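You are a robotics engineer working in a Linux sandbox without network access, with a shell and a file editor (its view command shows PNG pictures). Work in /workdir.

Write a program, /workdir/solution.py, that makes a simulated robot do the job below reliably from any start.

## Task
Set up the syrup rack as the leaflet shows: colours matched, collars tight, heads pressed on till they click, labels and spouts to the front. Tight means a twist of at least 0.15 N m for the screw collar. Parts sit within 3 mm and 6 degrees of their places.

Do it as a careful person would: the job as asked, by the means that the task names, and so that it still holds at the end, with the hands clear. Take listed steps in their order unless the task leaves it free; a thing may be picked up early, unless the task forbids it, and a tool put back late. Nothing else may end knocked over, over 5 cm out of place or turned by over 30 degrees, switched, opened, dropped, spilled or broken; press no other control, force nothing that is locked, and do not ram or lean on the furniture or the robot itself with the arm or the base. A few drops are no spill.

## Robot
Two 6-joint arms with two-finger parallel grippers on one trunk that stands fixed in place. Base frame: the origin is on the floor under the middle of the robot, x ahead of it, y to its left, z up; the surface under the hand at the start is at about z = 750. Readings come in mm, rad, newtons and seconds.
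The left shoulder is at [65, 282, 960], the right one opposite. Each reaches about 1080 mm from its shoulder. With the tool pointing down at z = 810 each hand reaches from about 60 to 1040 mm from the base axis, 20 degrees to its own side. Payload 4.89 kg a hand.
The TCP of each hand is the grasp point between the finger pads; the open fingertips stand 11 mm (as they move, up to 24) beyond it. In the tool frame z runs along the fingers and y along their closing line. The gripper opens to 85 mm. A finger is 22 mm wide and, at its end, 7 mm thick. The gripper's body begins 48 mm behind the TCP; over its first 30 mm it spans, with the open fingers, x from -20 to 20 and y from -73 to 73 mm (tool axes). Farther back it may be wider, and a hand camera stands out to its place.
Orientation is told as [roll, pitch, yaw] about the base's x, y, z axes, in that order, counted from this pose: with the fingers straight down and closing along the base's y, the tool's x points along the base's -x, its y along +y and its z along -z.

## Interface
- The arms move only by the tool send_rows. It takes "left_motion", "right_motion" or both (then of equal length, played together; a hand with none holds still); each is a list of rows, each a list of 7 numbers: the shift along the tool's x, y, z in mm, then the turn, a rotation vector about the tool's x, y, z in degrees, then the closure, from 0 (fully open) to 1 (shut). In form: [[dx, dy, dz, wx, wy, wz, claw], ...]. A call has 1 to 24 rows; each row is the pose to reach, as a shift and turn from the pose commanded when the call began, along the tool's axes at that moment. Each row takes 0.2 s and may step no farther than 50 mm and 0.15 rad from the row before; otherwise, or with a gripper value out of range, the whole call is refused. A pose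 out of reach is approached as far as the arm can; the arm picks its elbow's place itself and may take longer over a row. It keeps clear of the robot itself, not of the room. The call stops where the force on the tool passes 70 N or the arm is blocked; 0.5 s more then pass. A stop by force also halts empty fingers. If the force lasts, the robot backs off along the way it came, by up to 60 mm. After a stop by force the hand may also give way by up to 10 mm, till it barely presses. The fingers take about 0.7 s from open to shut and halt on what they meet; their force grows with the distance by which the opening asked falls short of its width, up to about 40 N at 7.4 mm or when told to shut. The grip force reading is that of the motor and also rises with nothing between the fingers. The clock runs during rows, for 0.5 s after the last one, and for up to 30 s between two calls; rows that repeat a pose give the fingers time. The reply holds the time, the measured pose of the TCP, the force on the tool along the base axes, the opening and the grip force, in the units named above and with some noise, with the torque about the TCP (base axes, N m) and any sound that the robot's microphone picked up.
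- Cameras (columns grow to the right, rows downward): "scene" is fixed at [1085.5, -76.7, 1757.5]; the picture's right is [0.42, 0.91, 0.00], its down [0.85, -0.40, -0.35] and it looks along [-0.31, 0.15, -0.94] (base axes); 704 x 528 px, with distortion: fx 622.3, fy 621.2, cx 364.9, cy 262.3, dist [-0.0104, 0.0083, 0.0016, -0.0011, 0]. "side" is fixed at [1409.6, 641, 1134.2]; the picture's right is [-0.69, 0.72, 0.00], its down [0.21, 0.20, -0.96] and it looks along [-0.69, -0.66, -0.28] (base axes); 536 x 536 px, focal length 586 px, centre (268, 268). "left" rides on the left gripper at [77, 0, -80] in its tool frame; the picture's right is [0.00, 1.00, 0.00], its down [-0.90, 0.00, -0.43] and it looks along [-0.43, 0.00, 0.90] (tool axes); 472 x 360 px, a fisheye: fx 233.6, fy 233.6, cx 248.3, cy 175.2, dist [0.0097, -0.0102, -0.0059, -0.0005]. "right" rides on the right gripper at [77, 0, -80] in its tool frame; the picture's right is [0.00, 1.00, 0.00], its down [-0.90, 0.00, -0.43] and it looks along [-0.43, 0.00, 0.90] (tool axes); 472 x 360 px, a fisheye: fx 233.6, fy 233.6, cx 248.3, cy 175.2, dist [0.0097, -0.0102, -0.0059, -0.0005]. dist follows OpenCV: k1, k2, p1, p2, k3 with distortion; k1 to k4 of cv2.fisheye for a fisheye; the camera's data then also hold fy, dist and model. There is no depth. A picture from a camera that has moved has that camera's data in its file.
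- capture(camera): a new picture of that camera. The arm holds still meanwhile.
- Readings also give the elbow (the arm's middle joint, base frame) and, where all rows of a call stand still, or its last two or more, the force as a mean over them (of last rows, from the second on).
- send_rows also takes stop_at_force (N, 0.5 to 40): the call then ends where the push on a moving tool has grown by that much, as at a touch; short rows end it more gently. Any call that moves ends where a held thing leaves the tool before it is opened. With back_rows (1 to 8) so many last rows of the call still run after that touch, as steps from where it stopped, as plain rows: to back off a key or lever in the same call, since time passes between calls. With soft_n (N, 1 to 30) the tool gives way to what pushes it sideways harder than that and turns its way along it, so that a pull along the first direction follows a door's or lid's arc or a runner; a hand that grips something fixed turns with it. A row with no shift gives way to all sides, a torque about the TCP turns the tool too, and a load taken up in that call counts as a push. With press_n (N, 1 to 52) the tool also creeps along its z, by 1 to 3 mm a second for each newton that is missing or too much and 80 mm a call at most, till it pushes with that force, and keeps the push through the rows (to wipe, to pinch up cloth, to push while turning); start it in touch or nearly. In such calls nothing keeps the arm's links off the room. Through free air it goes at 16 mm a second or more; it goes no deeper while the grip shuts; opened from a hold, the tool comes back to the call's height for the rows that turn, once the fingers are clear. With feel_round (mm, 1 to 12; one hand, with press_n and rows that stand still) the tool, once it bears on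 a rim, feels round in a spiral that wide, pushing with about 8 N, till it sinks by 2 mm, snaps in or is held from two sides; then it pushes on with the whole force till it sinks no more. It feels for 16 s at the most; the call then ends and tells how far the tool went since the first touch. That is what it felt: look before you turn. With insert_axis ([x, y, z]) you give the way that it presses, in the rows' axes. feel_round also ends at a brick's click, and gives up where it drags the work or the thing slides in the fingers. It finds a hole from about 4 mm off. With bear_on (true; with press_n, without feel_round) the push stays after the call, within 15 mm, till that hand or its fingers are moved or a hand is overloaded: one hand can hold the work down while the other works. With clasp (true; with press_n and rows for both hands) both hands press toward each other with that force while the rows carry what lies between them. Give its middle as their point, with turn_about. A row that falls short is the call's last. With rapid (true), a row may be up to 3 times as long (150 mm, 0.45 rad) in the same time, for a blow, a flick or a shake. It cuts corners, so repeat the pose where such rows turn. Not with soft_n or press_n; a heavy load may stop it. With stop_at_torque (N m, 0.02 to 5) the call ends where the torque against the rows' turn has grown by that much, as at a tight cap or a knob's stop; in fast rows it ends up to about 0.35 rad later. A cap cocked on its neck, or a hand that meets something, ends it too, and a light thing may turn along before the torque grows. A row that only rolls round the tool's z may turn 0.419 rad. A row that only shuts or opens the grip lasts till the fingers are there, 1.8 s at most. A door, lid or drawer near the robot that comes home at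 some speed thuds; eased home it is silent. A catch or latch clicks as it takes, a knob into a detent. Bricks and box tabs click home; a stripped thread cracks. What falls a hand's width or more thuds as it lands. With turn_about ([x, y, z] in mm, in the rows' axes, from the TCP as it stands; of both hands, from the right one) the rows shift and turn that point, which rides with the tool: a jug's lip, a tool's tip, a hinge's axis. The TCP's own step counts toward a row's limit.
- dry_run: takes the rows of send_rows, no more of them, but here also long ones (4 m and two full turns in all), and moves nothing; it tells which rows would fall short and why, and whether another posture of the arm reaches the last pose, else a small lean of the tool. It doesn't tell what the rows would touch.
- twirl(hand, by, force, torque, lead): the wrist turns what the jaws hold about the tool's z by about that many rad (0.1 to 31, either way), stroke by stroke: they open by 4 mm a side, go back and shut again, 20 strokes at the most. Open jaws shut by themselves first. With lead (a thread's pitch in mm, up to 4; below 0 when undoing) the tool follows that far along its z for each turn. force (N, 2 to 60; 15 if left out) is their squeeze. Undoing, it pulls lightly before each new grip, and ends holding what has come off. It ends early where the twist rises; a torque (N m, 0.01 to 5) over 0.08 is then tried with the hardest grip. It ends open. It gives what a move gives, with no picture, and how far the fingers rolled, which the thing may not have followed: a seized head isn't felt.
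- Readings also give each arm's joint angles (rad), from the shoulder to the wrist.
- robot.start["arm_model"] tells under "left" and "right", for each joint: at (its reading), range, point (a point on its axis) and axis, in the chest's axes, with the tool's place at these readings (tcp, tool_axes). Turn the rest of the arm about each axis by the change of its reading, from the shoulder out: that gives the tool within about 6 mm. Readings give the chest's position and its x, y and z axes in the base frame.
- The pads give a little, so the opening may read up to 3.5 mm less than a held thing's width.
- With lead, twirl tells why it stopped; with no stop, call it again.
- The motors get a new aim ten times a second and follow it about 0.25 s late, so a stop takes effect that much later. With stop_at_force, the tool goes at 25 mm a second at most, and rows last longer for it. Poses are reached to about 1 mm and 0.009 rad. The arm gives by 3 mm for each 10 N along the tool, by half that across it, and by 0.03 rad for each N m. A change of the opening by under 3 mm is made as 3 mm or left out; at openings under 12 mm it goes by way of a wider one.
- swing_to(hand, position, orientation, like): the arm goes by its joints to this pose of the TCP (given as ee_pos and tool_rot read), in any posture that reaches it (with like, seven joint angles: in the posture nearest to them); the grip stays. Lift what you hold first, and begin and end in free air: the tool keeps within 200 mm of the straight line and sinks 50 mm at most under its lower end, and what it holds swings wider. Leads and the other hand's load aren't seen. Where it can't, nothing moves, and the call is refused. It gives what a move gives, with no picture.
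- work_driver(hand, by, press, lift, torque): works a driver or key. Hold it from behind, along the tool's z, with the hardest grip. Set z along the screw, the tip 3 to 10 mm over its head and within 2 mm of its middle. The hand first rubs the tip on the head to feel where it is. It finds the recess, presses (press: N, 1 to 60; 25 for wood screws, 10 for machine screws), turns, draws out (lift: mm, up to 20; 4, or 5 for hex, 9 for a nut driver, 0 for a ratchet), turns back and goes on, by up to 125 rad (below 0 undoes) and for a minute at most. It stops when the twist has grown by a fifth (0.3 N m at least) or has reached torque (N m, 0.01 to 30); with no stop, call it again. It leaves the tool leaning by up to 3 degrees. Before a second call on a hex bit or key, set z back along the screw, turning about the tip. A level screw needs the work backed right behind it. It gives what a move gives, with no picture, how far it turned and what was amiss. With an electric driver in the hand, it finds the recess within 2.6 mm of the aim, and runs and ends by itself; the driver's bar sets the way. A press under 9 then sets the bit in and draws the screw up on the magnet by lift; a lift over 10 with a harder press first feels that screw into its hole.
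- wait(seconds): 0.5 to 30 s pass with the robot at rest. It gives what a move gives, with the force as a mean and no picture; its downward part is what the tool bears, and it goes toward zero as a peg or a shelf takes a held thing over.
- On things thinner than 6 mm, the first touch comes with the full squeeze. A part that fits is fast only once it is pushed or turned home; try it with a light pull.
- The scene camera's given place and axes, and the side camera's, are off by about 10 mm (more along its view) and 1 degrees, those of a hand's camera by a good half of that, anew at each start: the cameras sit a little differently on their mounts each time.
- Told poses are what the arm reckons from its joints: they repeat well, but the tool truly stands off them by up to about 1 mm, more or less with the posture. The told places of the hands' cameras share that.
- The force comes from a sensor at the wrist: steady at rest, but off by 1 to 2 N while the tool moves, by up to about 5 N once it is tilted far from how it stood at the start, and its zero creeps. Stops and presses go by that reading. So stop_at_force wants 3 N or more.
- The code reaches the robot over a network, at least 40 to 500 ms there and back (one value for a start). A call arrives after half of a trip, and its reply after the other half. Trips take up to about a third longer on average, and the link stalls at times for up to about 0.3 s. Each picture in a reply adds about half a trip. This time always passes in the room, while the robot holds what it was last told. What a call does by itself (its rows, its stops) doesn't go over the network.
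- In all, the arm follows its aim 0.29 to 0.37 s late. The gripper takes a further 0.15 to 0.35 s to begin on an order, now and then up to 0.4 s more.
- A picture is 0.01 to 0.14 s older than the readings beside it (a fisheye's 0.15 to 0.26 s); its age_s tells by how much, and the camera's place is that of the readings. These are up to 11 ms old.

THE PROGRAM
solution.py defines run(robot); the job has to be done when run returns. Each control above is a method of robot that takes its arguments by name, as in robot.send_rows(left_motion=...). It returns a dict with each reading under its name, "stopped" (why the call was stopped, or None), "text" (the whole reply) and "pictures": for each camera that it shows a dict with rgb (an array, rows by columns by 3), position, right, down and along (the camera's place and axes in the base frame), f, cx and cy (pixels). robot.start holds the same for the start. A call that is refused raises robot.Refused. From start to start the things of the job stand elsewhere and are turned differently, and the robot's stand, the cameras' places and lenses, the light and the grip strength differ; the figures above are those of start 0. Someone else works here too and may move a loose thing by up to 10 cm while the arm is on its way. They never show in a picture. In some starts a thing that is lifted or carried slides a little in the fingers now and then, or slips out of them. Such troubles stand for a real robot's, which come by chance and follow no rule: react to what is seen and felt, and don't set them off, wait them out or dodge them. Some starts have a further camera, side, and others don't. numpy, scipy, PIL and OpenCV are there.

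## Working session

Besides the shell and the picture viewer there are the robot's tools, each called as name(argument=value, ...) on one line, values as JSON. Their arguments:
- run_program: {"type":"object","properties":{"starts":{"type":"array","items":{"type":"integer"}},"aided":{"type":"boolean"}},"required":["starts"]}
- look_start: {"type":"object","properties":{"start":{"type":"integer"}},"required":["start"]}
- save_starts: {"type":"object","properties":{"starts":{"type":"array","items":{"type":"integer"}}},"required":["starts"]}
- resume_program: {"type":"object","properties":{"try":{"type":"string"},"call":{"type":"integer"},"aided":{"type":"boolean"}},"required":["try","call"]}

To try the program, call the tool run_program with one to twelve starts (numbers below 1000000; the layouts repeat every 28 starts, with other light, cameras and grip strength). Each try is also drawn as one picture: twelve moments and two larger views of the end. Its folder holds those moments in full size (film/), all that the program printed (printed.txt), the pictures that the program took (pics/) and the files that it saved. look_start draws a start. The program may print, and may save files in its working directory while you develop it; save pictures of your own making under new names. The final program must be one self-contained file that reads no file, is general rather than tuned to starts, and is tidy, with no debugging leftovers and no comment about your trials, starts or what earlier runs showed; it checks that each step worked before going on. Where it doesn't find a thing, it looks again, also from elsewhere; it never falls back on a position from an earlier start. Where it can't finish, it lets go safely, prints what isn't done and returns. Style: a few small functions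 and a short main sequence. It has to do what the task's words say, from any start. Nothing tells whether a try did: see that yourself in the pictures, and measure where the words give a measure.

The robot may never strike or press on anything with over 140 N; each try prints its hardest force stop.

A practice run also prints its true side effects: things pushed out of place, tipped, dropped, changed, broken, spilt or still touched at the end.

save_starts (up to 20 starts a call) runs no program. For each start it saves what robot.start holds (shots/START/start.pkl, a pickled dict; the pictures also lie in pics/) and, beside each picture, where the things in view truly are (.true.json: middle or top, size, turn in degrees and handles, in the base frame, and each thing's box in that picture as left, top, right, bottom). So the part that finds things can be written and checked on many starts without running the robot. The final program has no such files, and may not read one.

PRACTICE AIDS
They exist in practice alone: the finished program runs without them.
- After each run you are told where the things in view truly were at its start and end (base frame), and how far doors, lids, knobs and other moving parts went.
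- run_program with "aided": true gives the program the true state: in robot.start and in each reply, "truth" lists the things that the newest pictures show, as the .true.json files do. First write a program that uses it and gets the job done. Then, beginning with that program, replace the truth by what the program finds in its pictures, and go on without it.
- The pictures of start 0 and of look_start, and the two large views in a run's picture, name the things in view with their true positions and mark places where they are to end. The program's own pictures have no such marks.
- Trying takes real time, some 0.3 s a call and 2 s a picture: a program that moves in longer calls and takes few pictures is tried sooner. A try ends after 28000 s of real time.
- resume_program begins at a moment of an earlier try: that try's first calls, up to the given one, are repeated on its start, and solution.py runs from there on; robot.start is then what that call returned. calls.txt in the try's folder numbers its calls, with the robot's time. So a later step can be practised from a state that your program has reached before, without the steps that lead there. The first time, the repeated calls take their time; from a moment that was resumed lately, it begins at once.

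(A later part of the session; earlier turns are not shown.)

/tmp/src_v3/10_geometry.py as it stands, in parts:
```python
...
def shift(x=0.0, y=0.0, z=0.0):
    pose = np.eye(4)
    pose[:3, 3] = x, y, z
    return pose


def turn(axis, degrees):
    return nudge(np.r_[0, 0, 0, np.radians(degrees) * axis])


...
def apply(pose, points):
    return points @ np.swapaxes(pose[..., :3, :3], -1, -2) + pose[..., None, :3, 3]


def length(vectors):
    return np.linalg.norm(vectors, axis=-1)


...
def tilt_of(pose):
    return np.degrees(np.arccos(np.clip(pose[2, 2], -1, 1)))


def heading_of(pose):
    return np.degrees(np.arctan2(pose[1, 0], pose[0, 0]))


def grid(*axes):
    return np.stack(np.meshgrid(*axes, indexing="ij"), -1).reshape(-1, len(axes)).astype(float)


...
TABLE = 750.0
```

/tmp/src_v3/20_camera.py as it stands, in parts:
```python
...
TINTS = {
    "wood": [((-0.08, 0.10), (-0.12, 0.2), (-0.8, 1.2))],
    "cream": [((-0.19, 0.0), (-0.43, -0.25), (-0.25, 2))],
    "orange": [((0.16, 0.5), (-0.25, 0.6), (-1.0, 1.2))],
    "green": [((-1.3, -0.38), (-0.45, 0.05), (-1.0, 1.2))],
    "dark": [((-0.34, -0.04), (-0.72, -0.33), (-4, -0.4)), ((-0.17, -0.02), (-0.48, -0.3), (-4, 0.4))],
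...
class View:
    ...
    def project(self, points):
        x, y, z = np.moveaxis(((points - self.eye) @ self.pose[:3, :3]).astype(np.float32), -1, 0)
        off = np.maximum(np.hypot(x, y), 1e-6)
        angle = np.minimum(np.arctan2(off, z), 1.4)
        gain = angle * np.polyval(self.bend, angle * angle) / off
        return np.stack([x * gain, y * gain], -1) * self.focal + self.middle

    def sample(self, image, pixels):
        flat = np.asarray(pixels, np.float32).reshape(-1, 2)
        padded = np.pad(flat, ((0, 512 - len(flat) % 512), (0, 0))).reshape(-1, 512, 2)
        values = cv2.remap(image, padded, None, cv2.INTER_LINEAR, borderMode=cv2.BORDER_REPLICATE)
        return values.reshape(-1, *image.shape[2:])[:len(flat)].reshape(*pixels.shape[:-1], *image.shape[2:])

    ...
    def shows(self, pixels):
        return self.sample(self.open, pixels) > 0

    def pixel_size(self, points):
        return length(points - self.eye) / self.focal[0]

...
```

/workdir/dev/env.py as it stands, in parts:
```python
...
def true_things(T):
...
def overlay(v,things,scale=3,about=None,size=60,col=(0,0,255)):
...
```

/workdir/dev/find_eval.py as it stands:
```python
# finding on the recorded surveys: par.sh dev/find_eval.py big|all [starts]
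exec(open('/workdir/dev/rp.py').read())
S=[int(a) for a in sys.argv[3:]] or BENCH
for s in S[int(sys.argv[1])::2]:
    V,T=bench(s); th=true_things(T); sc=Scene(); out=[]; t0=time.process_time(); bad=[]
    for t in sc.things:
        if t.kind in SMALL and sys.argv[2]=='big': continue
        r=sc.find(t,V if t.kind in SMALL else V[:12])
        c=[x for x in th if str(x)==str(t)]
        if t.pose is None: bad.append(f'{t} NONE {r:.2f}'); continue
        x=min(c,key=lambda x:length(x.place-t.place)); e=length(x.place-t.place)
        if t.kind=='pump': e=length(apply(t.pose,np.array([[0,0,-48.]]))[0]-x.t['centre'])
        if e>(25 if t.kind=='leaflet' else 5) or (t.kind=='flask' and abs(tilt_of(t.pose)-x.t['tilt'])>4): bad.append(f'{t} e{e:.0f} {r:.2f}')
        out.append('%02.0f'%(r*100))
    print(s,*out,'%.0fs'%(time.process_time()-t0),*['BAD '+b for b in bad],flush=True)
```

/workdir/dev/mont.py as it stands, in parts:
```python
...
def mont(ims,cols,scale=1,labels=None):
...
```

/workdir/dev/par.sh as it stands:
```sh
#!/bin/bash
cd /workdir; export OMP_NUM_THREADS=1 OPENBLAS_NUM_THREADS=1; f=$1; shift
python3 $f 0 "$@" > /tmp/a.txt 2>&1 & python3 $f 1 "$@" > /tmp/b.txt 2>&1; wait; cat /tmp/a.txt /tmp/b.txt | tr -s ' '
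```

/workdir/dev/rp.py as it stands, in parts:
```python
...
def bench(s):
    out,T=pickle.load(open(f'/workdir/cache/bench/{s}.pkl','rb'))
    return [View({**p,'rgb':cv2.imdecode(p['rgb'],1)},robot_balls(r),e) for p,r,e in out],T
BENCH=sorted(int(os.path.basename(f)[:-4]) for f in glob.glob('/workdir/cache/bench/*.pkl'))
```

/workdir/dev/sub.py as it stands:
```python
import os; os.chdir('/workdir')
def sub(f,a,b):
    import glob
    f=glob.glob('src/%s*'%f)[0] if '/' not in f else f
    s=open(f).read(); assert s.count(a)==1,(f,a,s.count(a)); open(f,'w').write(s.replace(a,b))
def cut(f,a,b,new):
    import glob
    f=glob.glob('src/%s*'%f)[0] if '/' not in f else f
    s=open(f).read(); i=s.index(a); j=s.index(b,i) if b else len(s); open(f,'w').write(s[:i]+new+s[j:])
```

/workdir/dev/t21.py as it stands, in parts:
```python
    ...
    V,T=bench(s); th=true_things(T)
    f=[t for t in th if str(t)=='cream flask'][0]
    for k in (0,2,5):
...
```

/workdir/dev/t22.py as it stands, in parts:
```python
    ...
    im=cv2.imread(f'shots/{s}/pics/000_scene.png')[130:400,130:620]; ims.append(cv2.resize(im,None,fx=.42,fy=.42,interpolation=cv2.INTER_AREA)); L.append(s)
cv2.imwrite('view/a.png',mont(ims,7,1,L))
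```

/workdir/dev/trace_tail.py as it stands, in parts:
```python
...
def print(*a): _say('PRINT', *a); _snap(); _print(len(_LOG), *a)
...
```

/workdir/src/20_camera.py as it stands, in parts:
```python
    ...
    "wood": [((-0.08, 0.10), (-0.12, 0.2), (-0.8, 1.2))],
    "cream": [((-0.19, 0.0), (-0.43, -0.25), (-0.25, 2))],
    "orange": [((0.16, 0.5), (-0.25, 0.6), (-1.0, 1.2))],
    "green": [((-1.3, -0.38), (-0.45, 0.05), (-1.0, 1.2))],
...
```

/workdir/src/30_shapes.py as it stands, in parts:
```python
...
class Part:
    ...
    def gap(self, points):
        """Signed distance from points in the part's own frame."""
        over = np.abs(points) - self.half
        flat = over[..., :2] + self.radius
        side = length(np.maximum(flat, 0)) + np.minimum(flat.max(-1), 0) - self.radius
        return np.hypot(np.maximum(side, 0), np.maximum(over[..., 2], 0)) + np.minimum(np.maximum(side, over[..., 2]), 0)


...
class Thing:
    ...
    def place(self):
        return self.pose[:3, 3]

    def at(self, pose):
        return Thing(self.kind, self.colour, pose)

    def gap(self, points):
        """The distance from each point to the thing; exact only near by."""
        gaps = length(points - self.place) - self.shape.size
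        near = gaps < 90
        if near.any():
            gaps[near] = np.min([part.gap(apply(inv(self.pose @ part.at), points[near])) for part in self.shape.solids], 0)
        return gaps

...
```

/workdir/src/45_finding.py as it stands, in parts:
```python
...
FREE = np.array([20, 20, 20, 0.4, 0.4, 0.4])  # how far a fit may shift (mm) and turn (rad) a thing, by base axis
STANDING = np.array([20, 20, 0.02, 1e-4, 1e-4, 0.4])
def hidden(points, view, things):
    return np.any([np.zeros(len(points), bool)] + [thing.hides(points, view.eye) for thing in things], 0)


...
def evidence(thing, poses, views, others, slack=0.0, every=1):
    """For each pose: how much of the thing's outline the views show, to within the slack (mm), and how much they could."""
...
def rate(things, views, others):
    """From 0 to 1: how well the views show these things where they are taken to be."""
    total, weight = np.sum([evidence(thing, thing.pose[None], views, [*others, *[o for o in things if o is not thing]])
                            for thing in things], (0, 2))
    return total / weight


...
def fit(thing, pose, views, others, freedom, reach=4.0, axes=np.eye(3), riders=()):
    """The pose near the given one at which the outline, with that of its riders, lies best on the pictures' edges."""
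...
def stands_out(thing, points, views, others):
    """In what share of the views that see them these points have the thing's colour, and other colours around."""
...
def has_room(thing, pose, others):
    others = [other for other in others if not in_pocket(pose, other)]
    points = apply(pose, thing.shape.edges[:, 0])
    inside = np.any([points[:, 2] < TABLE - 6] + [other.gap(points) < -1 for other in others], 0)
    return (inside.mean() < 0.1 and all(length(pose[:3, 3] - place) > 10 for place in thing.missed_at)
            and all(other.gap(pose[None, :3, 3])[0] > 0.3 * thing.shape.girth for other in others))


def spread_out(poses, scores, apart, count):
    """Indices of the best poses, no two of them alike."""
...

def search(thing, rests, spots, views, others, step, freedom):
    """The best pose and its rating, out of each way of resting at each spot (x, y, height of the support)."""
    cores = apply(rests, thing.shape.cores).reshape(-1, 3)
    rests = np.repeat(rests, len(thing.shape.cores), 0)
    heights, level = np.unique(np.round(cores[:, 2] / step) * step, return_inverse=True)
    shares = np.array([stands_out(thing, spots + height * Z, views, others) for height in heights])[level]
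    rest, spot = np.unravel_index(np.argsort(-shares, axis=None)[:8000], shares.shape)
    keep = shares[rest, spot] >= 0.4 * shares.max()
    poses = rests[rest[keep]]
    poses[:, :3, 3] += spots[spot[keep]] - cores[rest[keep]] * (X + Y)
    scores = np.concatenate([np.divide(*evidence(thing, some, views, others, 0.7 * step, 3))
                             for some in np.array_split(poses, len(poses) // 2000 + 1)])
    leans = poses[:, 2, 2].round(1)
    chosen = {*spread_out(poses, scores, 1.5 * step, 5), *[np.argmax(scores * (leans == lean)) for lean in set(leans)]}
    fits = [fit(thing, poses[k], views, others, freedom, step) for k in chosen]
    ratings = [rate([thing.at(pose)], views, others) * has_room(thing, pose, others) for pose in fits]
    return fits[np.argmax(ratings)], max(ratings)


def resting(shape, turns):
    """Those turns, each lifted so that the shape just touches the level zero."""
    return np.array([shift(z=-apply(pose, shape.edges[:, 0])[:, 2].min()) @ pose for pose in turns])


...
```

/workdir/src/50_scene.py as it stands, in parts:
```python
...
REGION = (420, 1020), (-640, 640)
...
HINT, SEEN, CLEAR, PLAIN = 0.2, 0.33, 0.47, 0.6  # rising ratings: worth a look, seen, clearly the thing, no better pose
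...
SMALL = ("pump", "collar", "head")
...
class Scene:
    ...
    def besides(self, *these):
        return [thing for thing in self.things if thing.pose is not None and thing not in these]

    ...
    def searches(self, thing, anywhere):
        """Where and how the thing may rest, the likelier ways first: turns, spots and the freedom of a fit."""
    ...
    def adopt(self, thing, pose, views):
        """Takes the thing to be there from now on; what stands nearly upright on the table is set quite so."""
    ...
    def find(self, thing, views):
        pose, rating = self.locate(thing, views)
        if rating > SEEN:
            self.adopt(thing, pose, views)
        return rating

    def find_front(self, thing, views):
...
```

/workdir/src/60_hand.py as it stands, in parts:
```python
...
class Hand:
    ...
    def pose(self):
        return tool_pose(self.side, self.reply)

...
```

```bash
cd /workdir; cat > /tmp/e.py <<'E'
exec(open('/workdir/dev/sub.py').read())
sub('20','''"cream": [((-0.19, 0.0), (-0.43, -0.25), (-0.25, 2))],''','''"cream": [((-0.19, 0.0), (-0.43, -0.25), (-0.25, 2)), ((-0.1, 0.01), (-0.3, -0.13), (0.25, 2))],''')
E
python3 /tmp/e.py; cat > dev/t23.py <<'E'
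exec(open('/workdir/dev/rp.py').read())
for s in (150,94,113,70,66,56)[int(sys.argv[1])::2]:
    V,T=bench(s); V=V[:12]; th=true_things(T); sc=Scene()
    for t in sc.things[:5]: sc.find(t,V)
    f=sc.flasks['cream']; x=[t for t in th if str(t)=='cream flask'][0]
    spots=grid(*[np.arange(*span,10) for span in REGION],[TABLE])
    for h in (30,70,110):
        sh=stands_out(f,spots+h*Z,V,sc.besides(f)); near=length((spots-x.place)[:,:2])<45
        o=np.argsort(-sh); ch=[]
        for k in o[:2000]:
            if all(length(spots[k]-spots[j])>60 for j in ch) and len(ch)<5: ch.append(k)
        print(s,h,'true %.2f rank %d'%(sh[near].max(),(sh>sh[near].max()).sum()),*['(%.0f %.0f)%.2f'%(*spots[k,:2],sh[k]) for k in ch])
    print(s,x.place,sc.find(f,V),f.pose is not None and (f.place,tilt_of(f.pose)))
E
dev/par.sh dev/t23.py
```

```text
150 30 true 0.92 rank 0 (890 -90)0.92 (930 100)0.91 (650 -50)0.89 (940 -130)0.89 (920 420)0.88
150 70 true 0.88 rank 5 (930 -190)0.94 (630 50)0.88 (890 -80)0.88 (640 170)0.88 (510 420)0.87
150 110 true 0.91 rank 0 (940 -60)0.91 (600 -90)0.88 (730 420)0.86 (730 260)0.86 (560 350)0.86
150 [923. -77. 823.] 0.6525727598626785 (array([924.1 , -76.35, 824.37]), np.float64(9.613282334265598))
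113 30 true 0.83 rank 13 (520 -160)0.91 (820 250)0.89 (810 310)0.88 (530 -90)0.88 (510 210)0.87
113 70 true 0.83 rank 12 (500 -50)0.88 (510 240)0.86 (510 90)0.86 (560 570)0.85 (530 160)0.85
113 110 true 0.87 rank 0 (820 -200)0.87 (520 630)0.84 (490 -10)0.82 (660 180)0.82 (580 600)0.81
113 [ 833. -225. 825.] 0.7600344806117196 (array([ 832.17, -224.94, 824.7 ]), np.float64(0.00019606889015149248))
66 30 true 0.84 rank 1 (650 -60)0.87 (900 -100)0.84 (930 410)0.81 (600 540)0.81 (860 400)0.81
66 70 true 0.81 rank 15 (930 -200)0.93 (640 180)0.88 (630 50)0.87 (560 420)0.86 (830 -280)0.85
66 110 true 0.88 rank 0 (910 -60)0.88 (490 410)0.82 (740 250)0.82 (770 440)0.82 (920 -180)0.81
66 [923. -77. 823.] 0.7376565603916775 (array([923.43, -78.52, 824.21]), np.float64(9.91760840273392))
94 30 true 0.86 rank 9 (840 30)0.91 (830 430)0.90 (740 250)0.89 (650 -50)0.89 (450 460)0.88
94 70 true 0.88 rank 10 (930 -190)0.94 (640 180)0.89 (640 30)0.89 (640 290)0.89 (900 -60)0.88
94 110 true 0.90 rank 0 (920 -70)0.90 (560 380)0.88 (490 590)0.83 (610 40)0.83 (920 -180)0.80
94 [923. -77. 823.] 0.7605978836481387 (array([925.37, -75.27, 824.26]), np.float64(9.693183987840113))
70 30 true 0.86 rank 7 (520 -100)0.92 (730 390)0.88 (720 -10)0.86 (420 520)0.86 (470 580)0.85
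70 70 true 0.90 rank 4 (500 130)0.93 (500 0)0.90 (700 -20)0.90 (470 370)0.88 (420 -180)0.86
70 110 true 0.76 rank 3 (660 210)0.88 (480 -10)0.83 (470 260)0.80 (710 -50)0.76 (970 540)0.76
70 [709. -56. 788.] 0.8119375197955737 (array([709.55, -54.66, 787.67]), np.float64(76.6771850635726))
56 30 true 0.84 rank 11 (920 0)0.92 (840 -300)0.90 (850 -220)0.86 (480 -210)0.86 (750 150)0.85
56 70 true 0.86 rank 6 (670 -240)0.90 (610 -50)0.89 (610 80)0.89 (870 -260)0.86 (760 160)0.83
56 110 true 0.90 rank 0 (880 -270)0.90 (730 360)0.87 (730 160)0.86 (580 -60)0.83 (970 570)0.81
56 [ 895. -273. 825.] 0.7268981772225187 (array([ 894.42, -273.97, 824.7 ]), np.float64(0.0001845296990054762))
```

```bash
cd /workdir; cat > /tmp/e.py <<'E'
exec(open('/workdir/dev/sub.py').read())
sub('45','''    return (inside.mean() < 0.1 and all(length(pose[:3, 3] - place) > 10 for place in thing.missed_at)
            and all(other.gap(pose[None, :3, 3])[0] > 0.3 * thing.shape.girth for other in others))''',
'''    spine = apply(pose, np.outer(np.linspace(-0.5, 0.5, 5), np.ptp(thing.shape.cores, axis=0)))
    return (inside.mean() < 0.1 and all(length(pose[:3, 3] - place) > 10 for place in thing.missed_at)
            and all(other.gap(spine).min() > 0.3 * thing.shape.girth for other in others))''')
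cut('45','def search(','    scores = np.concatenate(','''def candidates(thing, rests, spots, views, others, step):
    """Out of each way of resting at each spot (x, y, height of the support), the poses that have the thing's colour."""
    cores = apply(rests, thing.shape.cores)[:, 0]
    heights, level = np.unique(np.round(cores[:, 2] / step) * step, return_inverse=True)
    shares = np.array([stands_out(thing, spots + height * Z, views, others) for height in heights])[level]
    rest, spot = np.unravel_index(np.argsort(-shares, axis=None)[:8000 * len(thing.shape.cores) ** 3], shares.shape)
    poses, shares = rests[rest], shares[rest, spot]
    poses[:, :3, 3] += spots[spot] - cores[rest] * (X + Y)
    for core in thing.shape.cores[1:]:
        shares = np.minimum(shares, stands_out(thing, apply(poses, core[None])[:, 0], views, others))
    return poses[np.argsort(-shares)[:min(8000, (shares >= 0.4 * shares.max()).sum())]]


def search(thing, rests, spots, views, others, step, freedom):
    """The best pose for one of those ways of resting at one of those spots, and its rating."""
    poses = candidates(thing, rests, spots, views, others, step)
''')
sub('50','''            self.adopt(thing, pose, views)
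        return rating''','''            self.adopt(thing, pose, views)
            thing.sure = rating > CLEAR
        return rating''')
E
python3 /tmp/e.py; grep -n "def search" -A14 src/45_finding.py; timeout 560 dev/par.sh dev/find_eval.py big 150 94 113 56 89 70 66 96 98 79 68 71 99 155 147 143 136 140 159 151 | sort -n | paste - - 
```

```text
147:def search(thing, rests, spots, views, others, step, freedom):
148-    """The best pose for one of those ways of resting at one of those spots, and its rating."""
149-    poses = candidates(thing, rests, spots, views, others, step)
150-    scores = np.concatenate([np.divide(*evidence(thing, some, views, others, 0.7 * step, 3))
151-                             for some in np.array_split(poses, len(poses) // 2000 + 1)])
152-    leans = poses[:, 2, 2].round(1)
153-    chosen = {*spread_out(poses, scores, 1.5 * step, 5), *[np.argmax(scores * (leans == lean)) for lean in set(leans)]}
154-    fits = [fit(thing, poses[k], views, others, freedom, step) for k in chosen]
155-    ratings = [rate([thing.at(pose)], views, others) * has_room(thing, pose, others) for pose in fits]
156-    return fits[np.argmax(ratings)], max(ratings)
157-
158-
159-def resting(shape, turns):
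160-    """Those turns, each lifted so that the shape just touches the level zero."""
161-    return np.array([shift(z=-apply(pose, shape.edges[:, 0])[:, 2].min()) @ pose for pose in turns])
56 79 80 83 59 54 73 23s BAD orange flask e202 0.54	66 83 81 89 51 51 74 22s
68 87 77 81 63 55 86 28s	70 74 82 79 65 57 81 27s
71 86 81 80 67 64 83 20s	79 84 80 83 54 71 66 28s
89 88 83 84 64 65 76 15s	94 82 78 75 42 56 76 22s
96 87 78 90 60 56 86 25s	98 78 79 85 62 53 83 26s
99 87 81 83 66 64 85 20s	113 85 71 65 62 59 76 21s
136 85 80 83 68 53 76 20s	140 75 78 77 68 58 71 21s
143 83 68 70 63 74 77 24s	147 90 78 88 58 57 74 23s
150 81 73 60 47 56 65 23s	151 85 83 89 65 57 73 22s
155 88 79 83 65 65 85 21s	159 84 81 86 63 62 72 19s
```

```bash
cd /workdir; cat > dev/t23.py <<'E'
exec(open('/workdir/dev/rp.py').read())
s=56
V,T=bench(s); V=V[:12]; th=true_things(T); sc=Scene()
for t in sc.things[:4]: sc.find(t,V)
f=sc.flasks['orange']; x=[t for t in th if str(t)=='orange flask'][0]; oth=sc.besides(f)
print(x.place,x.t['tilt'],rate([x],V,oth),stands_out(f,apply(x.pose,f.shape.cores),V,oth))
for ways,spots,fr in sc.searches(f,False):
    P=candidates(f,resting(f.shape,ways),spots,V,oth,10); near=length(P[:,:3,3]-x.place)<15
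    print(len(P),near.sum(),np.flatnonzero(near)[:3])
    p,r=search(f,resting(f.shape,ways),spots,V,oth,10,fr); print(p[:3,3],tilt_of(p),r)
    g=f.at(p)
cv2.imwrite('view/a.png',mont([overlay(V[k],[x,g],1) for k in range(6)],3))
E
python3 dev/t23.py
```

```text
[ 638. -237.  817.] 41 0.1747732032003118 [0.68 0.53]
2310 12 [12 13 14]
[ 610.9  -234.28  816.52] 3.811829071202825 0.36333649246765753
8000 150 [132 133 134]
[ 458.74 -323.15  779.28] 84.30690858364412 0.541966211887613
```

View /workdir/view/a.png

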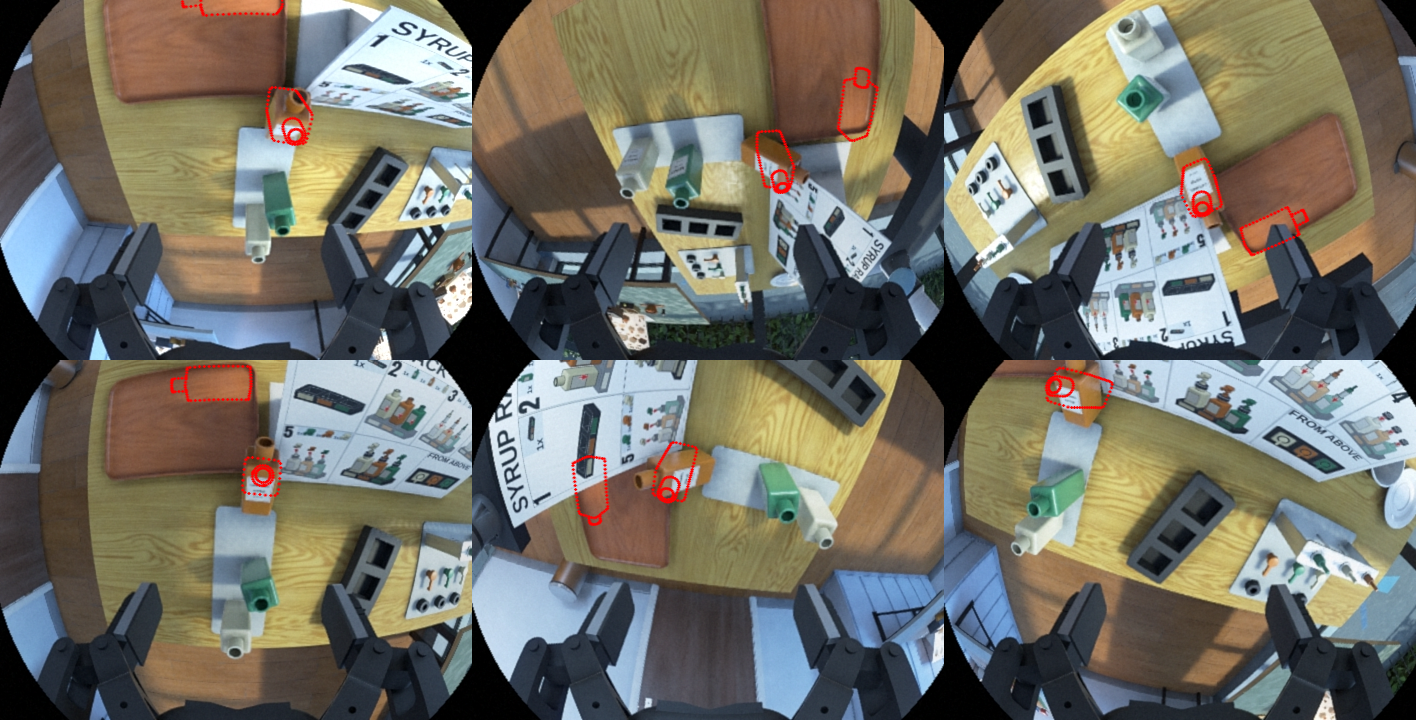

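```bash
cd /workdir; cat > dev/t24.py <<'E'
exec(open('/workdir/dev/rp.py').read())
A={'flask':[],'tray':[],'head':[],'pump':[]}
for s in BENCH:
    V,T=bench(s); th=true_things(T)
    f=[t for t in th if str(t)=='orange flask'][0]; tilt=f.t.get('tilt') or 0
    tray=[t for t in T if 'tray' in t['name']]
    oth=[t for t in th if t is not f and (t.t.get('tilt') or 0)<20 or t.kind=='leaflet']
    H={k:[] for k in A}
    for v in V:
        def add(k,pts,o):
            px=v.project(pts); ok=v.shows(px)&~hidden(pts,v,o)&(v.pixel_size(pts)<(2.6 if k in('flask','tray') else 1.5))
            if ok.any(): H[k]+=list(v.sample(v.hues,px[ok]))
        if tilt<12: add('flask',f.place+np.array([[0,0,-50],[0,0,-40],[0,0,45],[0,0,38]],float),oth)
        if tray: add('tray',np.array(tray[0]['centre'])+grid([-40,0,40],[-60,0,60],[0]),oth)
        h=[t for t in th if str(t)=='orange head'][0]; add('head',h.place[None]+[0,0,10],[])
        h=[t for t in th if str(t)=='orange pump'][0]; add('pump',h.place[None]+[0,0,3],[])
    for k in A:
        if H[k]: A[k].append(np.r_[s,np.percentile(H[k],[15,50,85],axis=0).T.ravel()])
for k,a in A.items():
    a=np.array(a); print(k,len(a),'min',a[:,1:].min(0),'\n   med',np.median(a[:,1:],0),'\n   max',a[:,1:].max(0))
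E
python3 dev/t24.py | sed 's/0\././g'; cat >> dev/t23.py <<'E'
P=P[near]; sc_=np.divide(*evidence(f,P,V,oth,7,3)); p=fit(f,P[sc_.argmax()],V,oth,FREE,10); print(p[:3,3],tilt_of(p),sc_.max(),rate([f.at(p)],V,oth),has_room(f,p,oth),sc.leaflet.gap(apply(p,np.outer(np.linspace(-42,42,5),Z))))
E
python3 dev/t23.py | tail -1
```

```text
flask 47 min [-.13  .22  .29 -.43 -.06  .18 -.82 -.37 -.2 ] 
   med [ .19  .27  .33 -.08  .15  .41 -.66 -.25 -.09] 
   max [ .25  .3   .37  .06  .34  .54 -.35 -.1   .45]
tray 62 min [ .26  .28  .3  -.21 -.17 -.14 -.65 -.42 -.35] 
   med [ .28  .3   .32 -.17 -.13 -.09 -.42 -.34 -.28] 
   max [ .31  .32  .34 -.12 -.06 -.03 -.32 -.16 -.02]
head 62 min [-.08  .04  .21 -.37 -.16  .09 -.51 -.22 -.2 ] 
   med [ .26  .27  .28  .09  .16  .2  -.18 -.15 -.1 ] 
   max [.29 .31 .36 .2  .24 .41 .1  .54 .65]
pump 62 min [ .08  .2   .27 -.25 -.08  .1  -1.05 -.6  -.29] 
   med [ .25  .28  .31 -.01  .1   .29 -.57 -.39 -.12] 
   max [.28 .33 .38 .1  .25 .51 .11 .42 .55]
[ 635.69 -237.2   816.81] 39.63560213027182 0.3716105884167632 0.5963331645300852 True [43.1  39.6  36.13 32.68 29.27]
```

```bash
cd /workdir; cat > /tmp/e.py <<'E'
exec(open('/workdir/dev/sub.py').read())
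sub('20','''"orange": [((0.16, 0.5), (-0.25, 0.6), (-1.0, 1.2))],''','''"orange": [((0.16, 0.5), (-0.02, 0.6), (-1.0, 1.2)), ((0.15, 0.22), (-0.25, 0.0), (-1.0, 1.2))],''')
E
python3 /tmp/e.py; export OMP_NUM_THREADS=1 OPENBLAS_NUM_THREADS=1; for k in 0 1; do nohup python3 dev/find_eval.py $k all > cache/fe_$k.txt 2>&1 & done; sleep 560; cat cache/fe_[01].txt | sort -n | paste - -
```

```text
29 86 82 88 66 60 77 66 58 64 95 94 92 73 68 70 27s	30 85 82 90 67 61 76 68 61 64 91 87 87 71 58 66 26s
32 88 84 89 64 62 78 69 64 68 96 95 94 77 68 70 27s	33 85 81 87 69 65 76 70 66 68 95 94 94 76 68 67 27s
34 85 81 90 74 66 78 68 65 67 95 94 94 75 65 70 30s	36 87 81 90 66 57 75 69 58 67 94 94 93 74 65 65 33s
37 89 71 86 68 65 73 54 54 57 82 82 81 50 40 34 30s BAD cream head e143 0.34	41 85 82 82 69 60 76 65 63 66 95 94 93 71 66 67 30s
44 86 83 89 68 59 78 68 61 66 95 94 94 74 61 71 33s	45 88 82 88 64 63 75 65 57 65 93 93 93 73 59 70 29s
46 87 79 88 66 61 75 69 62 66 95 90 89 67 62 60 29s	52 85 74 84 67 59 78 65 59 63 89 88 88 66 61 54 34s
56 79 80 83 59 59 73 65 57 65 92 92 90 63 60 63 38s	59 89 77 91 61 75 76 67 64 66 94 92 88 69 60 51 39s
63 89 81 90 60 63 75 70 59 66 94 94 93 73 64 67 30s	66 83 81 89 51 52 74 69 59 61 93 90 87 73 58 57 34s
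67 89 78 91 69 63 77 66 58 62 94 80 78 43 57 37 31s BAD cream head e114 0.37	68 87 77 81 63 56 86 56 55 59 88 85 84 49 52 51 38s
70 74 82 79 65 57 81 68 55 63 90 89 85 62 58 64 40s	71 86 81 80 67 65 83 67 64 66 92 90 90 71 65 70 32s
75 88 81 85 63 64 71 67 61 65 95 95 94 74 60 69 31s	77 89 77 91 61 56 75 69 63 69 94 93 93 75 65 69 36s
78 87 79 78 61 74 72 65 53 63 90 88 88 67 57 58 35s	79 84 80 83 54 72 66 67 60 66 91 86 81 69 63 56 41s
81 85 81 91 61 67 74 70 64 66 95 95 93 76 65 69 33s	82 84 79 87 72 64 73 67 63 66 95 95 93 74 63 70 33s
83 86 75 81 71 76 76 64 59 62 85 83 80 50 64 63 35s	86 86 83 88 65 60 75 66 51 65 95 94 94 73 62 69 28s
87 87 79 88 63 74 76 67 58 63 89 88 86 72 67 66 34s	88 88 81 89 64 63 76 68 66 69 95 95 94 76 67 69 27s
89 88 83 84 64 67 76 62 60 64 89 88 87 70 60 65 30s	90 86 83 89 71 64 77 68 62 66 95 95 95 76 65 71 29s
91 89 79 89 58 60 76 68 63 67 92 92 91 75 61 67 33s	
```

```bash
cd /workdir; pgrep -f find_eval | wc -l; while pgrep -f find_eval >/dev/null; do sleep 10; done; cat cache/fe_[01].txt | sort -n | awk '$1>91' | paste - -
```

```text
0
92 85 82 85 66 56 76 62 60 66 93 92 90 71 58 65 33s	93 89 83 87 65 62 73 68 62 66 94 93 93 74 61 69 30s
94 82 78 75 42 55 76 53 52 63 92 89 89 73 60 64 38s	95 85 72 76 64 62 75 55 58 60 94 93 92 55 60 58 36s
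96 87 78 90 60 57 86 62 57 61 94 88 87 71 57 63 44s	97 85 80 90 71 62 77 66 57 63 95 90 89 70 62 61 33s
98 78 79 85 62 54 83 69 56 65 95 95 95 75 60 71 42s	99 87 81 83 66 66 85 67 60 65 95 94 94 74 65 71 35s
113 85 71 65 62 60 76 51 51 57 84 82 82 42 47 51 33s	114 84 83 89 64 59 75 65 59 63 95 94 94 72 62 68 36s
116 88 78 89 62 63 78 67 62 67 95 90 86 72 66 55 34s	117 85 82 88 70 66 76 67 67 68 95 95 93 76 69 69 31s
118 84 84 87 70 63 75 67 64 64 94 93 92 75 64 69 33s	120 89 80 89 65 56 74 67 58 65 95 94 93 71 62 62 37s
121 89 80 86 64 63 72 67 57 64 93 89 87 65 54 58 34s	125 88 81 88 69 63 76 70 65 65 93 91 91 73 63 70 32s
128 83 80 87 68 57 74 61 57 59 87 82 82 73 59 67 38s	129 86 82 87 61 60 72 67 59 65 94 94 93 74 62 68 38s
130 86 79 92 67 64 76 67 61 63 92 89 87 66 65 61 33s	136 85 80 83 68 57 76 59 54 57 85 84 82 62 50 57 40s
140 75 78 77 68 57 71 57 52 60 91 90 88 61 53 61 39s	142 84 80 85 66 58 76 71 59 65 93 92 91 73 60 67 36s
143 83 68 70 63 75 77 49 46 51 86 86 85 59 56 54 43s	145 86 82 90 71 64 77 67 62 64 95 94 93 74 63 69 31s
147 90 78 88 58 60 74 67 56 67 93 93 92 73 56 64 39s	150 81 73 60 47 55 65 52 55 58 87 85 84 53 52 54 39s
151 85 83 89 65 59 73 66 61 66 95 94 92 70 62 69 39s	155 88 79 83 65 66 85 69 59 65 90 88 86 47 50 54 39s
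159 84 81 86 63 64 72 69 60 66 95 93 93 71 64 70 33s	
```

```bash
cd /workdir; cat > dev/t23.py <<'E'
exec(open('/workdir/dev/rp.py').read())
ims=[]
for s in (37,67):
  for old in (1,0):
    keep=TINTS['cream']; 
    if old: TINTS['cream']=keep[:1]
    V,T=bench(s); th=true_things(T); sc=Scene()
    for t in sc.things[:2]: sc.find(t,V[:12])
    for t in sc.things[6:-1]: sc.find(t,V)
    f=sc.heads['cream']; x=[t for t in th if str(t)=='cream head'][0]; oth=sc.besides(f)
    p=fit(f,x.pose,V,oth,STANDING); r=sc.find(f,V)
    print(s,old,'true',rate([f.at(p)],V,oth),rate([f.at(p)],V[12:],oth),'found',r,f.pose is not None and f.place,x.place,stands_out(f,apply(x.pose,f.shape.cores),V,oth), [v.sample(v.hues,v.project(x.place[None]+10*Z))[0] for v in V[12:]])
    TINTS['cream']=keep
  ims+=[overlay(v,[f],3,sc.board.place+30*X,75) for v in V[12:]]
cv2.imwrite('view/a.png',mont(ims,3))
E
python3 dev/t23.py
```

```text
37 1 true 0.33246392952537224 0.3193631713502616 found 0.3087684128172234 False [730. 382. 768.] [0.43] [array([-0.02, -0.35,  0.9 ], dtype=float32), array([-0.01, -0.33,  0.82], dtype=float32), array([-0.06, -0.41,  0.57], dtype=float32)]
37 0 true 0.33249580436649817 0.31956696903063136 found 0.3368206648033502 [831.87 281.23 768.5 ] [730. 382. 768.] [0.43] [array([-0.02, -0.35,  0.9 ], dtype=float32), array([-0.01, -0.33,  0.82], dtype=float32), array([-0.06, -0.41,  0.57], dtype=float32)]
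67 1 true 0.4803304909728019 0.5152108591654224 found 0.3576186197374196 [834.13 307.78 768.5 ] [720.97 322.38 768.  ] [0.33] [array([ 0.  , -0.33,  0.86], dtype=float32), array([ 0.  , -0.35,  0.87], dtype=float32), array([-0.  , -0.36,  0.93], dtype=float32)]
67 0 true 0.48819432274545366 0.5288929416592499 found 0.37329011563077225 [834.17 308.02 768.5 ] [720.97 322.38 768.  ] [0.33] [array([ 0.  , -0.33,  0.86], dtype=float32), array([ 0.  , -0.35,  0.87], dtype=float32), array([-0.  , -0.36,  0.93], dtype=float32)]
```

View /workdir/view/a.png

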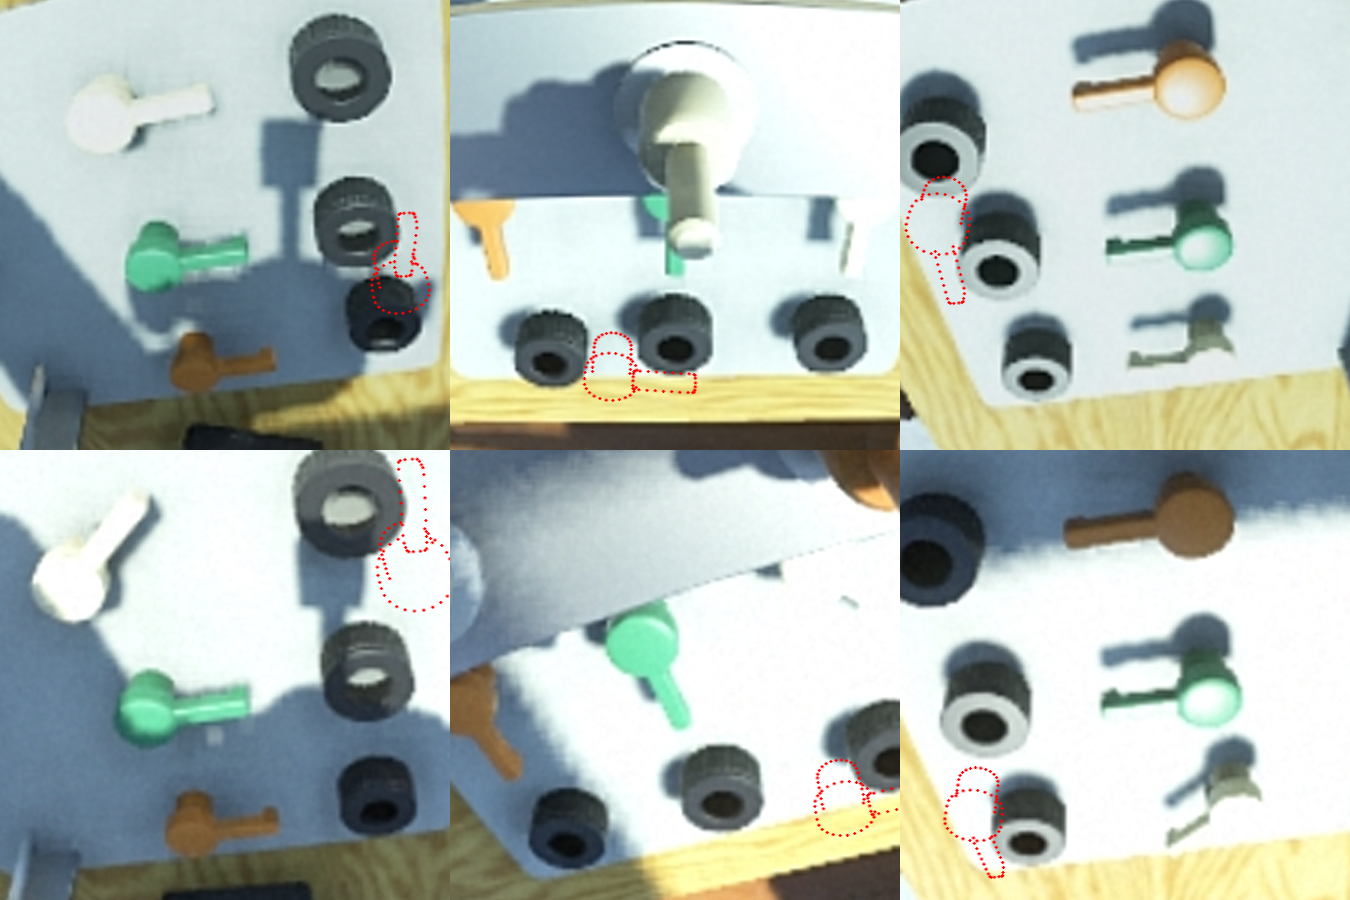

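```bash
cd /workdir; cat > /tmp/e.py <<'E'
exec(open('/workdir/dev/sub.py').read())
sub('45','''[:min(8000, (shares >= 0.4 * shares.max()).sum())]]''','''[:min(8000, (shares >= 0.2 * shares.max()).sum())]]''')
E
python3 /tmp/e.py; cat > dev/t23.py <<'E'
exec(open('/workdir/dev/rp.py').read())
for s in (37,67):
    V,T=bench(s); th=true_things(T); sc=Scene()
    for t in sc.things[:2]: sc.find(t,V[:12])
    for t in sc.things[6:-1]: sc.find(t,V)
    f=sc.heads['cream']; x=[t for t in th if str(t)=='cream head'][0]; oth=sc.besides(f)
    ways,spots,fr=next(sc.searches(f,False))
    P=candidates(f,resting(f.shape,ways),spots,V,oth,3.5); near=length(P[:,:3,3]-x.place)<5
    S=np.divide(*evidence(f,P,V,oth,.7*3.5,3)); print(len(P),near.sum(),S[near].max(initial=0),[(P[k,:2,3].round(),S[k].round(2)) for k in spread_out(P,S,5,6)])
    print(sc.find(f,V),f.place,x.place)
E
python3 dev/t23.py
```

```text
8000 0 0.0 [(array([835., 284.]), np.float64(0.35)), (array([839., 291.]), np.float64(0.33)), (array([835., 277.]), np.float64(0.31)), (array([842., 280.]), np.float64(0.3)), (array([838., 224.]), np.float64(0.29)), (array([842., 305.]), np.float64(0.29))]
0.3368206648033502 [831.87 281.23 768.5 ] [730. 382. 768.]
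8000 0 0.0 [(array([832., 285.]), np.float64(0.35)), (array([832., 306.]), np.float64(0.35)), (array([832., 236.]), np.float64(0.34)), (array([839., 250.]), np.float64(0.33)), (array([828., 226.]), np.float64(0.33)), (array([829., 359.]), np.float64(0.32))]
0.37329011563077225 [834.17 308.02 768.5 ] [720.97 322.38 768.  ]
```

```bash
cd /workdir; cat > dev/t23.py <<'E'
exec(open('/workdir/dev/rp.py').read())
for s in (37,67,113,143,150,155,68,95,83,136,52,59)[int(sys.argv[1])::2]:
    V,T=bench(s); th=true_things(T); sc=Scene()
    sc.find(sc.board,V[:12])
    f=sc.heads['cream']; x=[t for t in th if str(t)=='cream head'][0]; oth=[t for t in th if t is not x and (t.kind in SMALL or t.kind=='leaflet')]+[sc.board]
    ways,spots,fr=next(sc.searches(f,False)); near=length((spots-x.place)[:,:2])<3.6
    out=[]
    for VV in (V,V[12:]):
        sh=stands_out(f,spots+19.5*Z,VV,oth); out+=['%.2f'%sh[near].max(),(sh>sh[near].max()).sum()]
    P=np.array([shift(*p+12.5*Z)@turn(Z,heading_of(x.pose)+90) for p in spots]); t0=time.time(); S=np.divide(*evidence(f,P,V,oth,.7*3.5,3))
    print(s,*out,'evid wrong heading',(S>S[near].max()).sum(),'%.1fs'%(time.time()-t0))
E
dev/par.sh dev/t23.py
```

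```text
37 0.43 801 0.58 102 evid wrong heading 37 1.5s
113 0.53 105 0.55 130 evid wrong heading 5 1.3s
150 0.62 87 0.68 7 evid wrong heading 0 1.4s
68 0.55 269 0.53 206 evid wrong heading 0 1.4s
83 0.84 0 0.80 3 evid wrong heading 0 1.3s
52 0.67 25 0.70 30 evid wrong heading 0 1.4s
67 0.37 999 0.41 601 evid wrong heading 0 1.3s
143 0.66 8 0.67 24 evid wrong heading 0 1.5s
155 0.56 96 0.72 9 evid wrong heading 6 1.5s
95 0.74 6 0.63 56 evid wrong heading 0 1.4s
136 0.81 3 0.78 6 evid wrong heading 7 1.5s
59 0.60 64 0.62 64 evid wrong heading 0 1.4s
```

```bash
cd /workdir; cat > /tmp/e.py <<'E'
exec(open('/workdir/dev/sub.py').read())
cut('45','def candidates(','    leans = poses','''def candidates(thing, rests, spots, views, others, step):
    """Out of each way of resting at each spot (x, y, height of the support), the poses that best have the thing's colour."""
    cores = apply(rests, thing.shape.cores)[:, 0]
    heights, level = np.unique(np.round(cores[:, 2] / step) * step, return_inverse=True)
    shares = np.array([stands_out(thing, spots + height * Z, views, others) for height in heights])[level]
    rest, spot = np.unravel_index(np.argsort(-shares, axis=None)[:40000 * len(thing.shape.cores)], shares.shape)
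    poses, shares = rests[rest], shares[rest, spot]
    poses[:, :3, 3] += spots[spot] - cores[rest] * (X + Y)
    for core in thing.shape.cores[1:]:
        shares = np.minimum(shares, stands_out(thing, apply(poses, core[None])[:, 0], views, others))
    return poses[np.argsort(-shares)[:min(40000, (shares >= 0.25 * shares.max()).sum())]]


def rough_ratings(thing, poses, views, others, step):
    return np.concatenate([np.divide(*evidence(thing, some, views, others, 0.7 * step, 3))
                           for some in np.array_split(poses, len(poses) // 2000 + 1)])


def search(thing, rests, spots, views, others, step, freedom):
    """The best pose and its rating: a sample of the candidates shows where to try them all, and the best are fitted."""
    poses = candidates(thing, rests, spots, views, others, step)
    sample = poses[::7]
    promising = sample[spread_out(sample, rough_ratings(thing, sample, views, others, step), 1.5 * step, 30), :3, 3]
    poses = poses[np.argsort(cdist(poses[:, :3, 3], promising).min(1))[:5000]]
    scores = rough_ratings(thing, poses, views, others, step)
''')
E
python3 /tmp/e.py; timeout 560 dev/par.sh dev/find_eval.py all 37 67 150 94 113 56 70 66 96 98 79 68 155 143 | sort -n
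```

```text
37 89 71 86 68 64 73 53 54 57 82 82 81 50 40 50 36s
56 79 80 83 59 59 73 65 57 66 92 92 90 63 60 63 47s
66 83 81 89 51 52 74 69 59 62 93 91 87 73 58 57 44s
67 89 78 91 68 63 77 66 58 62 94 80 78 43 57 50 41s
68 87 77 81 63 56 86 56 55 59 88 85 84 49 52 51 51s
70 74 82 79 65 57 81 69 55 63 90 89 85 62 58 65 51s
79 84 80 83 54 72 65 67 60 66 91 86 81 69 63 56 54s
94 82 79 75 43 55 76 54 53 62 92 89 89 73 60 64 44s
96 87 78 90 60 57 86 62 58 62 94 88 87 71 57 63 51s
98 78 79 85 62 54 83 69 56 65 95 95 95 75 60 71 50s
113 84 71 65 62 61 76 52 50 57 84 82 82 42 48 51 38s
143 83 68 70 63 75 77 49 46 52 86 86 85 59 56 54 46s
150 81 73 60 47 55 65 52 55 58 87 85 84 53 52 54 44s
155 88 79 83 65 66 85 69 59 65 90 88 86 47 50 54 42s
```

```bash
cd /workdir; grep -n -A22 "insert_pump" runs/021_start145/trace.txt | head -30 | cut -c1-170; cat dev/traced.txt; cat dev/fall_eval.py | head -30
```

```text
94:106 insert_pump  cream
95-106  plan  cream pump    -> left  (-0.0 -0.0 19.0 h-90.0 t180.0) (762.9 -29.8 905.5 h-133.9 t0.0) (646.2 210.7 888.0 h-1.7 t0.0)   err[ 1.2  0.7 -0. ] true h90.0 t0
96-110  confirm   [cream pump+0] -> 0.54 (645.1 210.0 888.0 h-1.7 t0.0)   err[ 0.1  0.  -0. ] true h90.0 t0
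97-116  fetch  cream pump    -> left (645.8 210.5 1023.5 h-1.8 t0.4)   err[  0.8   0.1 135.5] true h90.0 t0
98-116  take  cream pump  -> left (762.9 -29.8 905.5 h-133.9 t0.0) (645.8 210.5 1023.5 h-1.8 t0.4)   err[  0.8   0.1 135.5] true h90.0 t0
99-119  confirm   [cream flask+0] -> 0.79 (761.9 -29.0 826.5 h-133.5 t0.0)   err[ 0.9  1.  -0.5] true h-134.0 t0
100-122  lower left (761.9 -29.0 905.5 h-133.9 t0.0) 140 5.50 -> 1.00 (761.1 -29.0 906.5 h-134.2 t0.1)   err[  -1.8    0.9 -148.5] true h-42.0 t1
101-125  confirm   [cream flask+1] -> 0.63 (762.3 -28.7 905.5 h-134.2 t0.0)   err[ 1.3  0.3 -0.5] true h-43.0 t0
102:125 insert_pump  cream
103:125 insert_pump  -> True
104:125 insert_pump  orange
105-125  plan  orange pump    -> left  (-0.0 -0.0 19.0 h-90.0 t180.0) (711.8 -82.1 905.5 h-133.9 t0.0) (645.9 282.8 888.0 h3.2 t0.0)   err[ 0.9  0.8 -0. ] true h90.0 t0
106-128  confirm   [orange pump+0] -> 0.47 (645.3 281.6 888.0 h3.2 t0.0)   err[ 0.3 -0.4 -0. ] true h90.0 t0
107-133  fetch  orange pump    -> left (644.4 281.2 1023.1 h3.5 t0.3)   err[ -0.6  -0.6 135.1] true h90.0 t0
108-133  take  orange pump  -> left (711.8 -82.1 905.5 h-133.9 t0.0) (644.4 281.2 1023.1 h3.5 t0.3)   err[ -0.6  -0.6 135.1] true h90.0 t0
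109-136  confirm   [orange flask+0] -> 0.68 (711.0 -81.2 826.5 h-134.5 t0.0)   err[ 1.   0.8 -0.5] true h-134.0 t0
110-139  lower left (711.0 -81.2 905.5 h-133.9 t0.0) 140 5.50 -> 0.50 (710.5 -82.2 906.0 h-134.1 t0.3)   err[  -0.3   -1.2 -150. ] true h-48.0 t0
111-142  confirm   [orange flask+1] -> 0.55 (711.9 -81.4 905.5 h-132.0 t0.0)   err[ 0.9  0.6 -0.5] true h-48.0 t0
112:142 insert_pump  orange
113:142 insert_pump  -> True
114:142 insert_pump  green
115-142  plan  green pump    -> left  (-0.0 -0.0 19.0 h-105.0 t180.0) (662.0 -132.6 905.5 h-133.9 t0.0) (646.2 138.2 888.0 h12.8 t0.0)   err[ 1.2  0.2 -0. ] true h90.0 t0
116-145  confirm   [green pump+0] -> 0.56 (645.2 138.0 888.0 h12.8 t0.0)   err[ 0.2 -0.  -0. ] true h90.0 t0
117-151  fetch  green pump    -> left (646.3 137.9 1022.5 h12.9 t0.5)   err[  1.7  -0.2 134.5] true h90.0 t0
118-151  take  green pump  -> left (662.0 -132.6 905.5 h-133.9 t0.0) (646.3 137.9 1022.5 h12.9 t0.5)   err[  1.7  -0.2 134.5] true h90.0 t0
119-154  confirm   [green flask+0] -> 0.72 (661.0 -131.6 826.5 h-134.2 t0.0)   err[ 1.   1.4 -0.5] true h-134.0 t0
120-157  lower left (661.0 -131.6 905.5 h-133.9 t0.0) 140 5.50 -> 0.70 (660.4 -132.2 906.2 h-134.4 t0.3)   err[  -1.4   -0.  -149.8] true h-57.0 t1
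121-160  confirm   [green flask+1] -> 0.62 (661.8 -131.8 905.5 h-132.2 t0.0)   err[ 1.8  0.2 -0.5] true h-59.0 t0
122:160 insert_pump  green
123:160 insert_pump  -> True
right_flask stand_aside set_up_rack seat_flask insert_pump fit_collar put_on_collar tighten_collar fit_head put_on_head press_head turn_head set_down put_away
Scene.find Scene.locate Scene.adopt Scene.find_front confirm sight_head aim_at_stem lower plan take fetch
exec(open('/workdir/dev/rp.py').read())
if len(sys.argv)>2: exec(open(sys.argv[2]).read())
cases=pickle.load(open('/workdir/cache/fall_cases.pkl','rb')); part=int(sys.argv[1]); last=None; bad=0; t0=time.time()
for name,k,col,ks,t in cases[part::2]:
    if name!=last: st,L=rec(name); E=cal(name,L); last=name
    vs=[view_at(L,j,E[L[j-1][1]['camera']]) for j in ks]; c=cell_at(name,k-1); sc=c.scene; h=sc.heads[col]
    for x in sc.things: x.failed_grips=[]
    sc.find(sc.board,vs); h.fell=True
    place=np.array(t['centre'],float)+[12,-9,0]
    if h.pose is None or length(h.place-place)<40: h.pose=shift(*place[:2]+[20,10],764)
    pose,r=sc.locate(h,vs,True,place)
    e=apply(pose,np.array([[0,-14.,0]]))[0]-t['centre']; dt=tilt_of(pose)-t['tilt']
    wrong=length(e)>5 or abs(dt)>22; bad+=wrong
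    if wrong or r<0.5 or len(sys.argv)>3: print('BAD' if wrong else '   ',name[9:],k,col,'true t',t['tilt'],'z',t['centre'][2],'got t%d z%.1f'%(tilt_of(pose),pose[2,3]),'e',e.round(1),'r %.2f'%r)
print('bad',bad,'of',len(cases[part::2]),'%.0f s'%(time.time()-t0))
```

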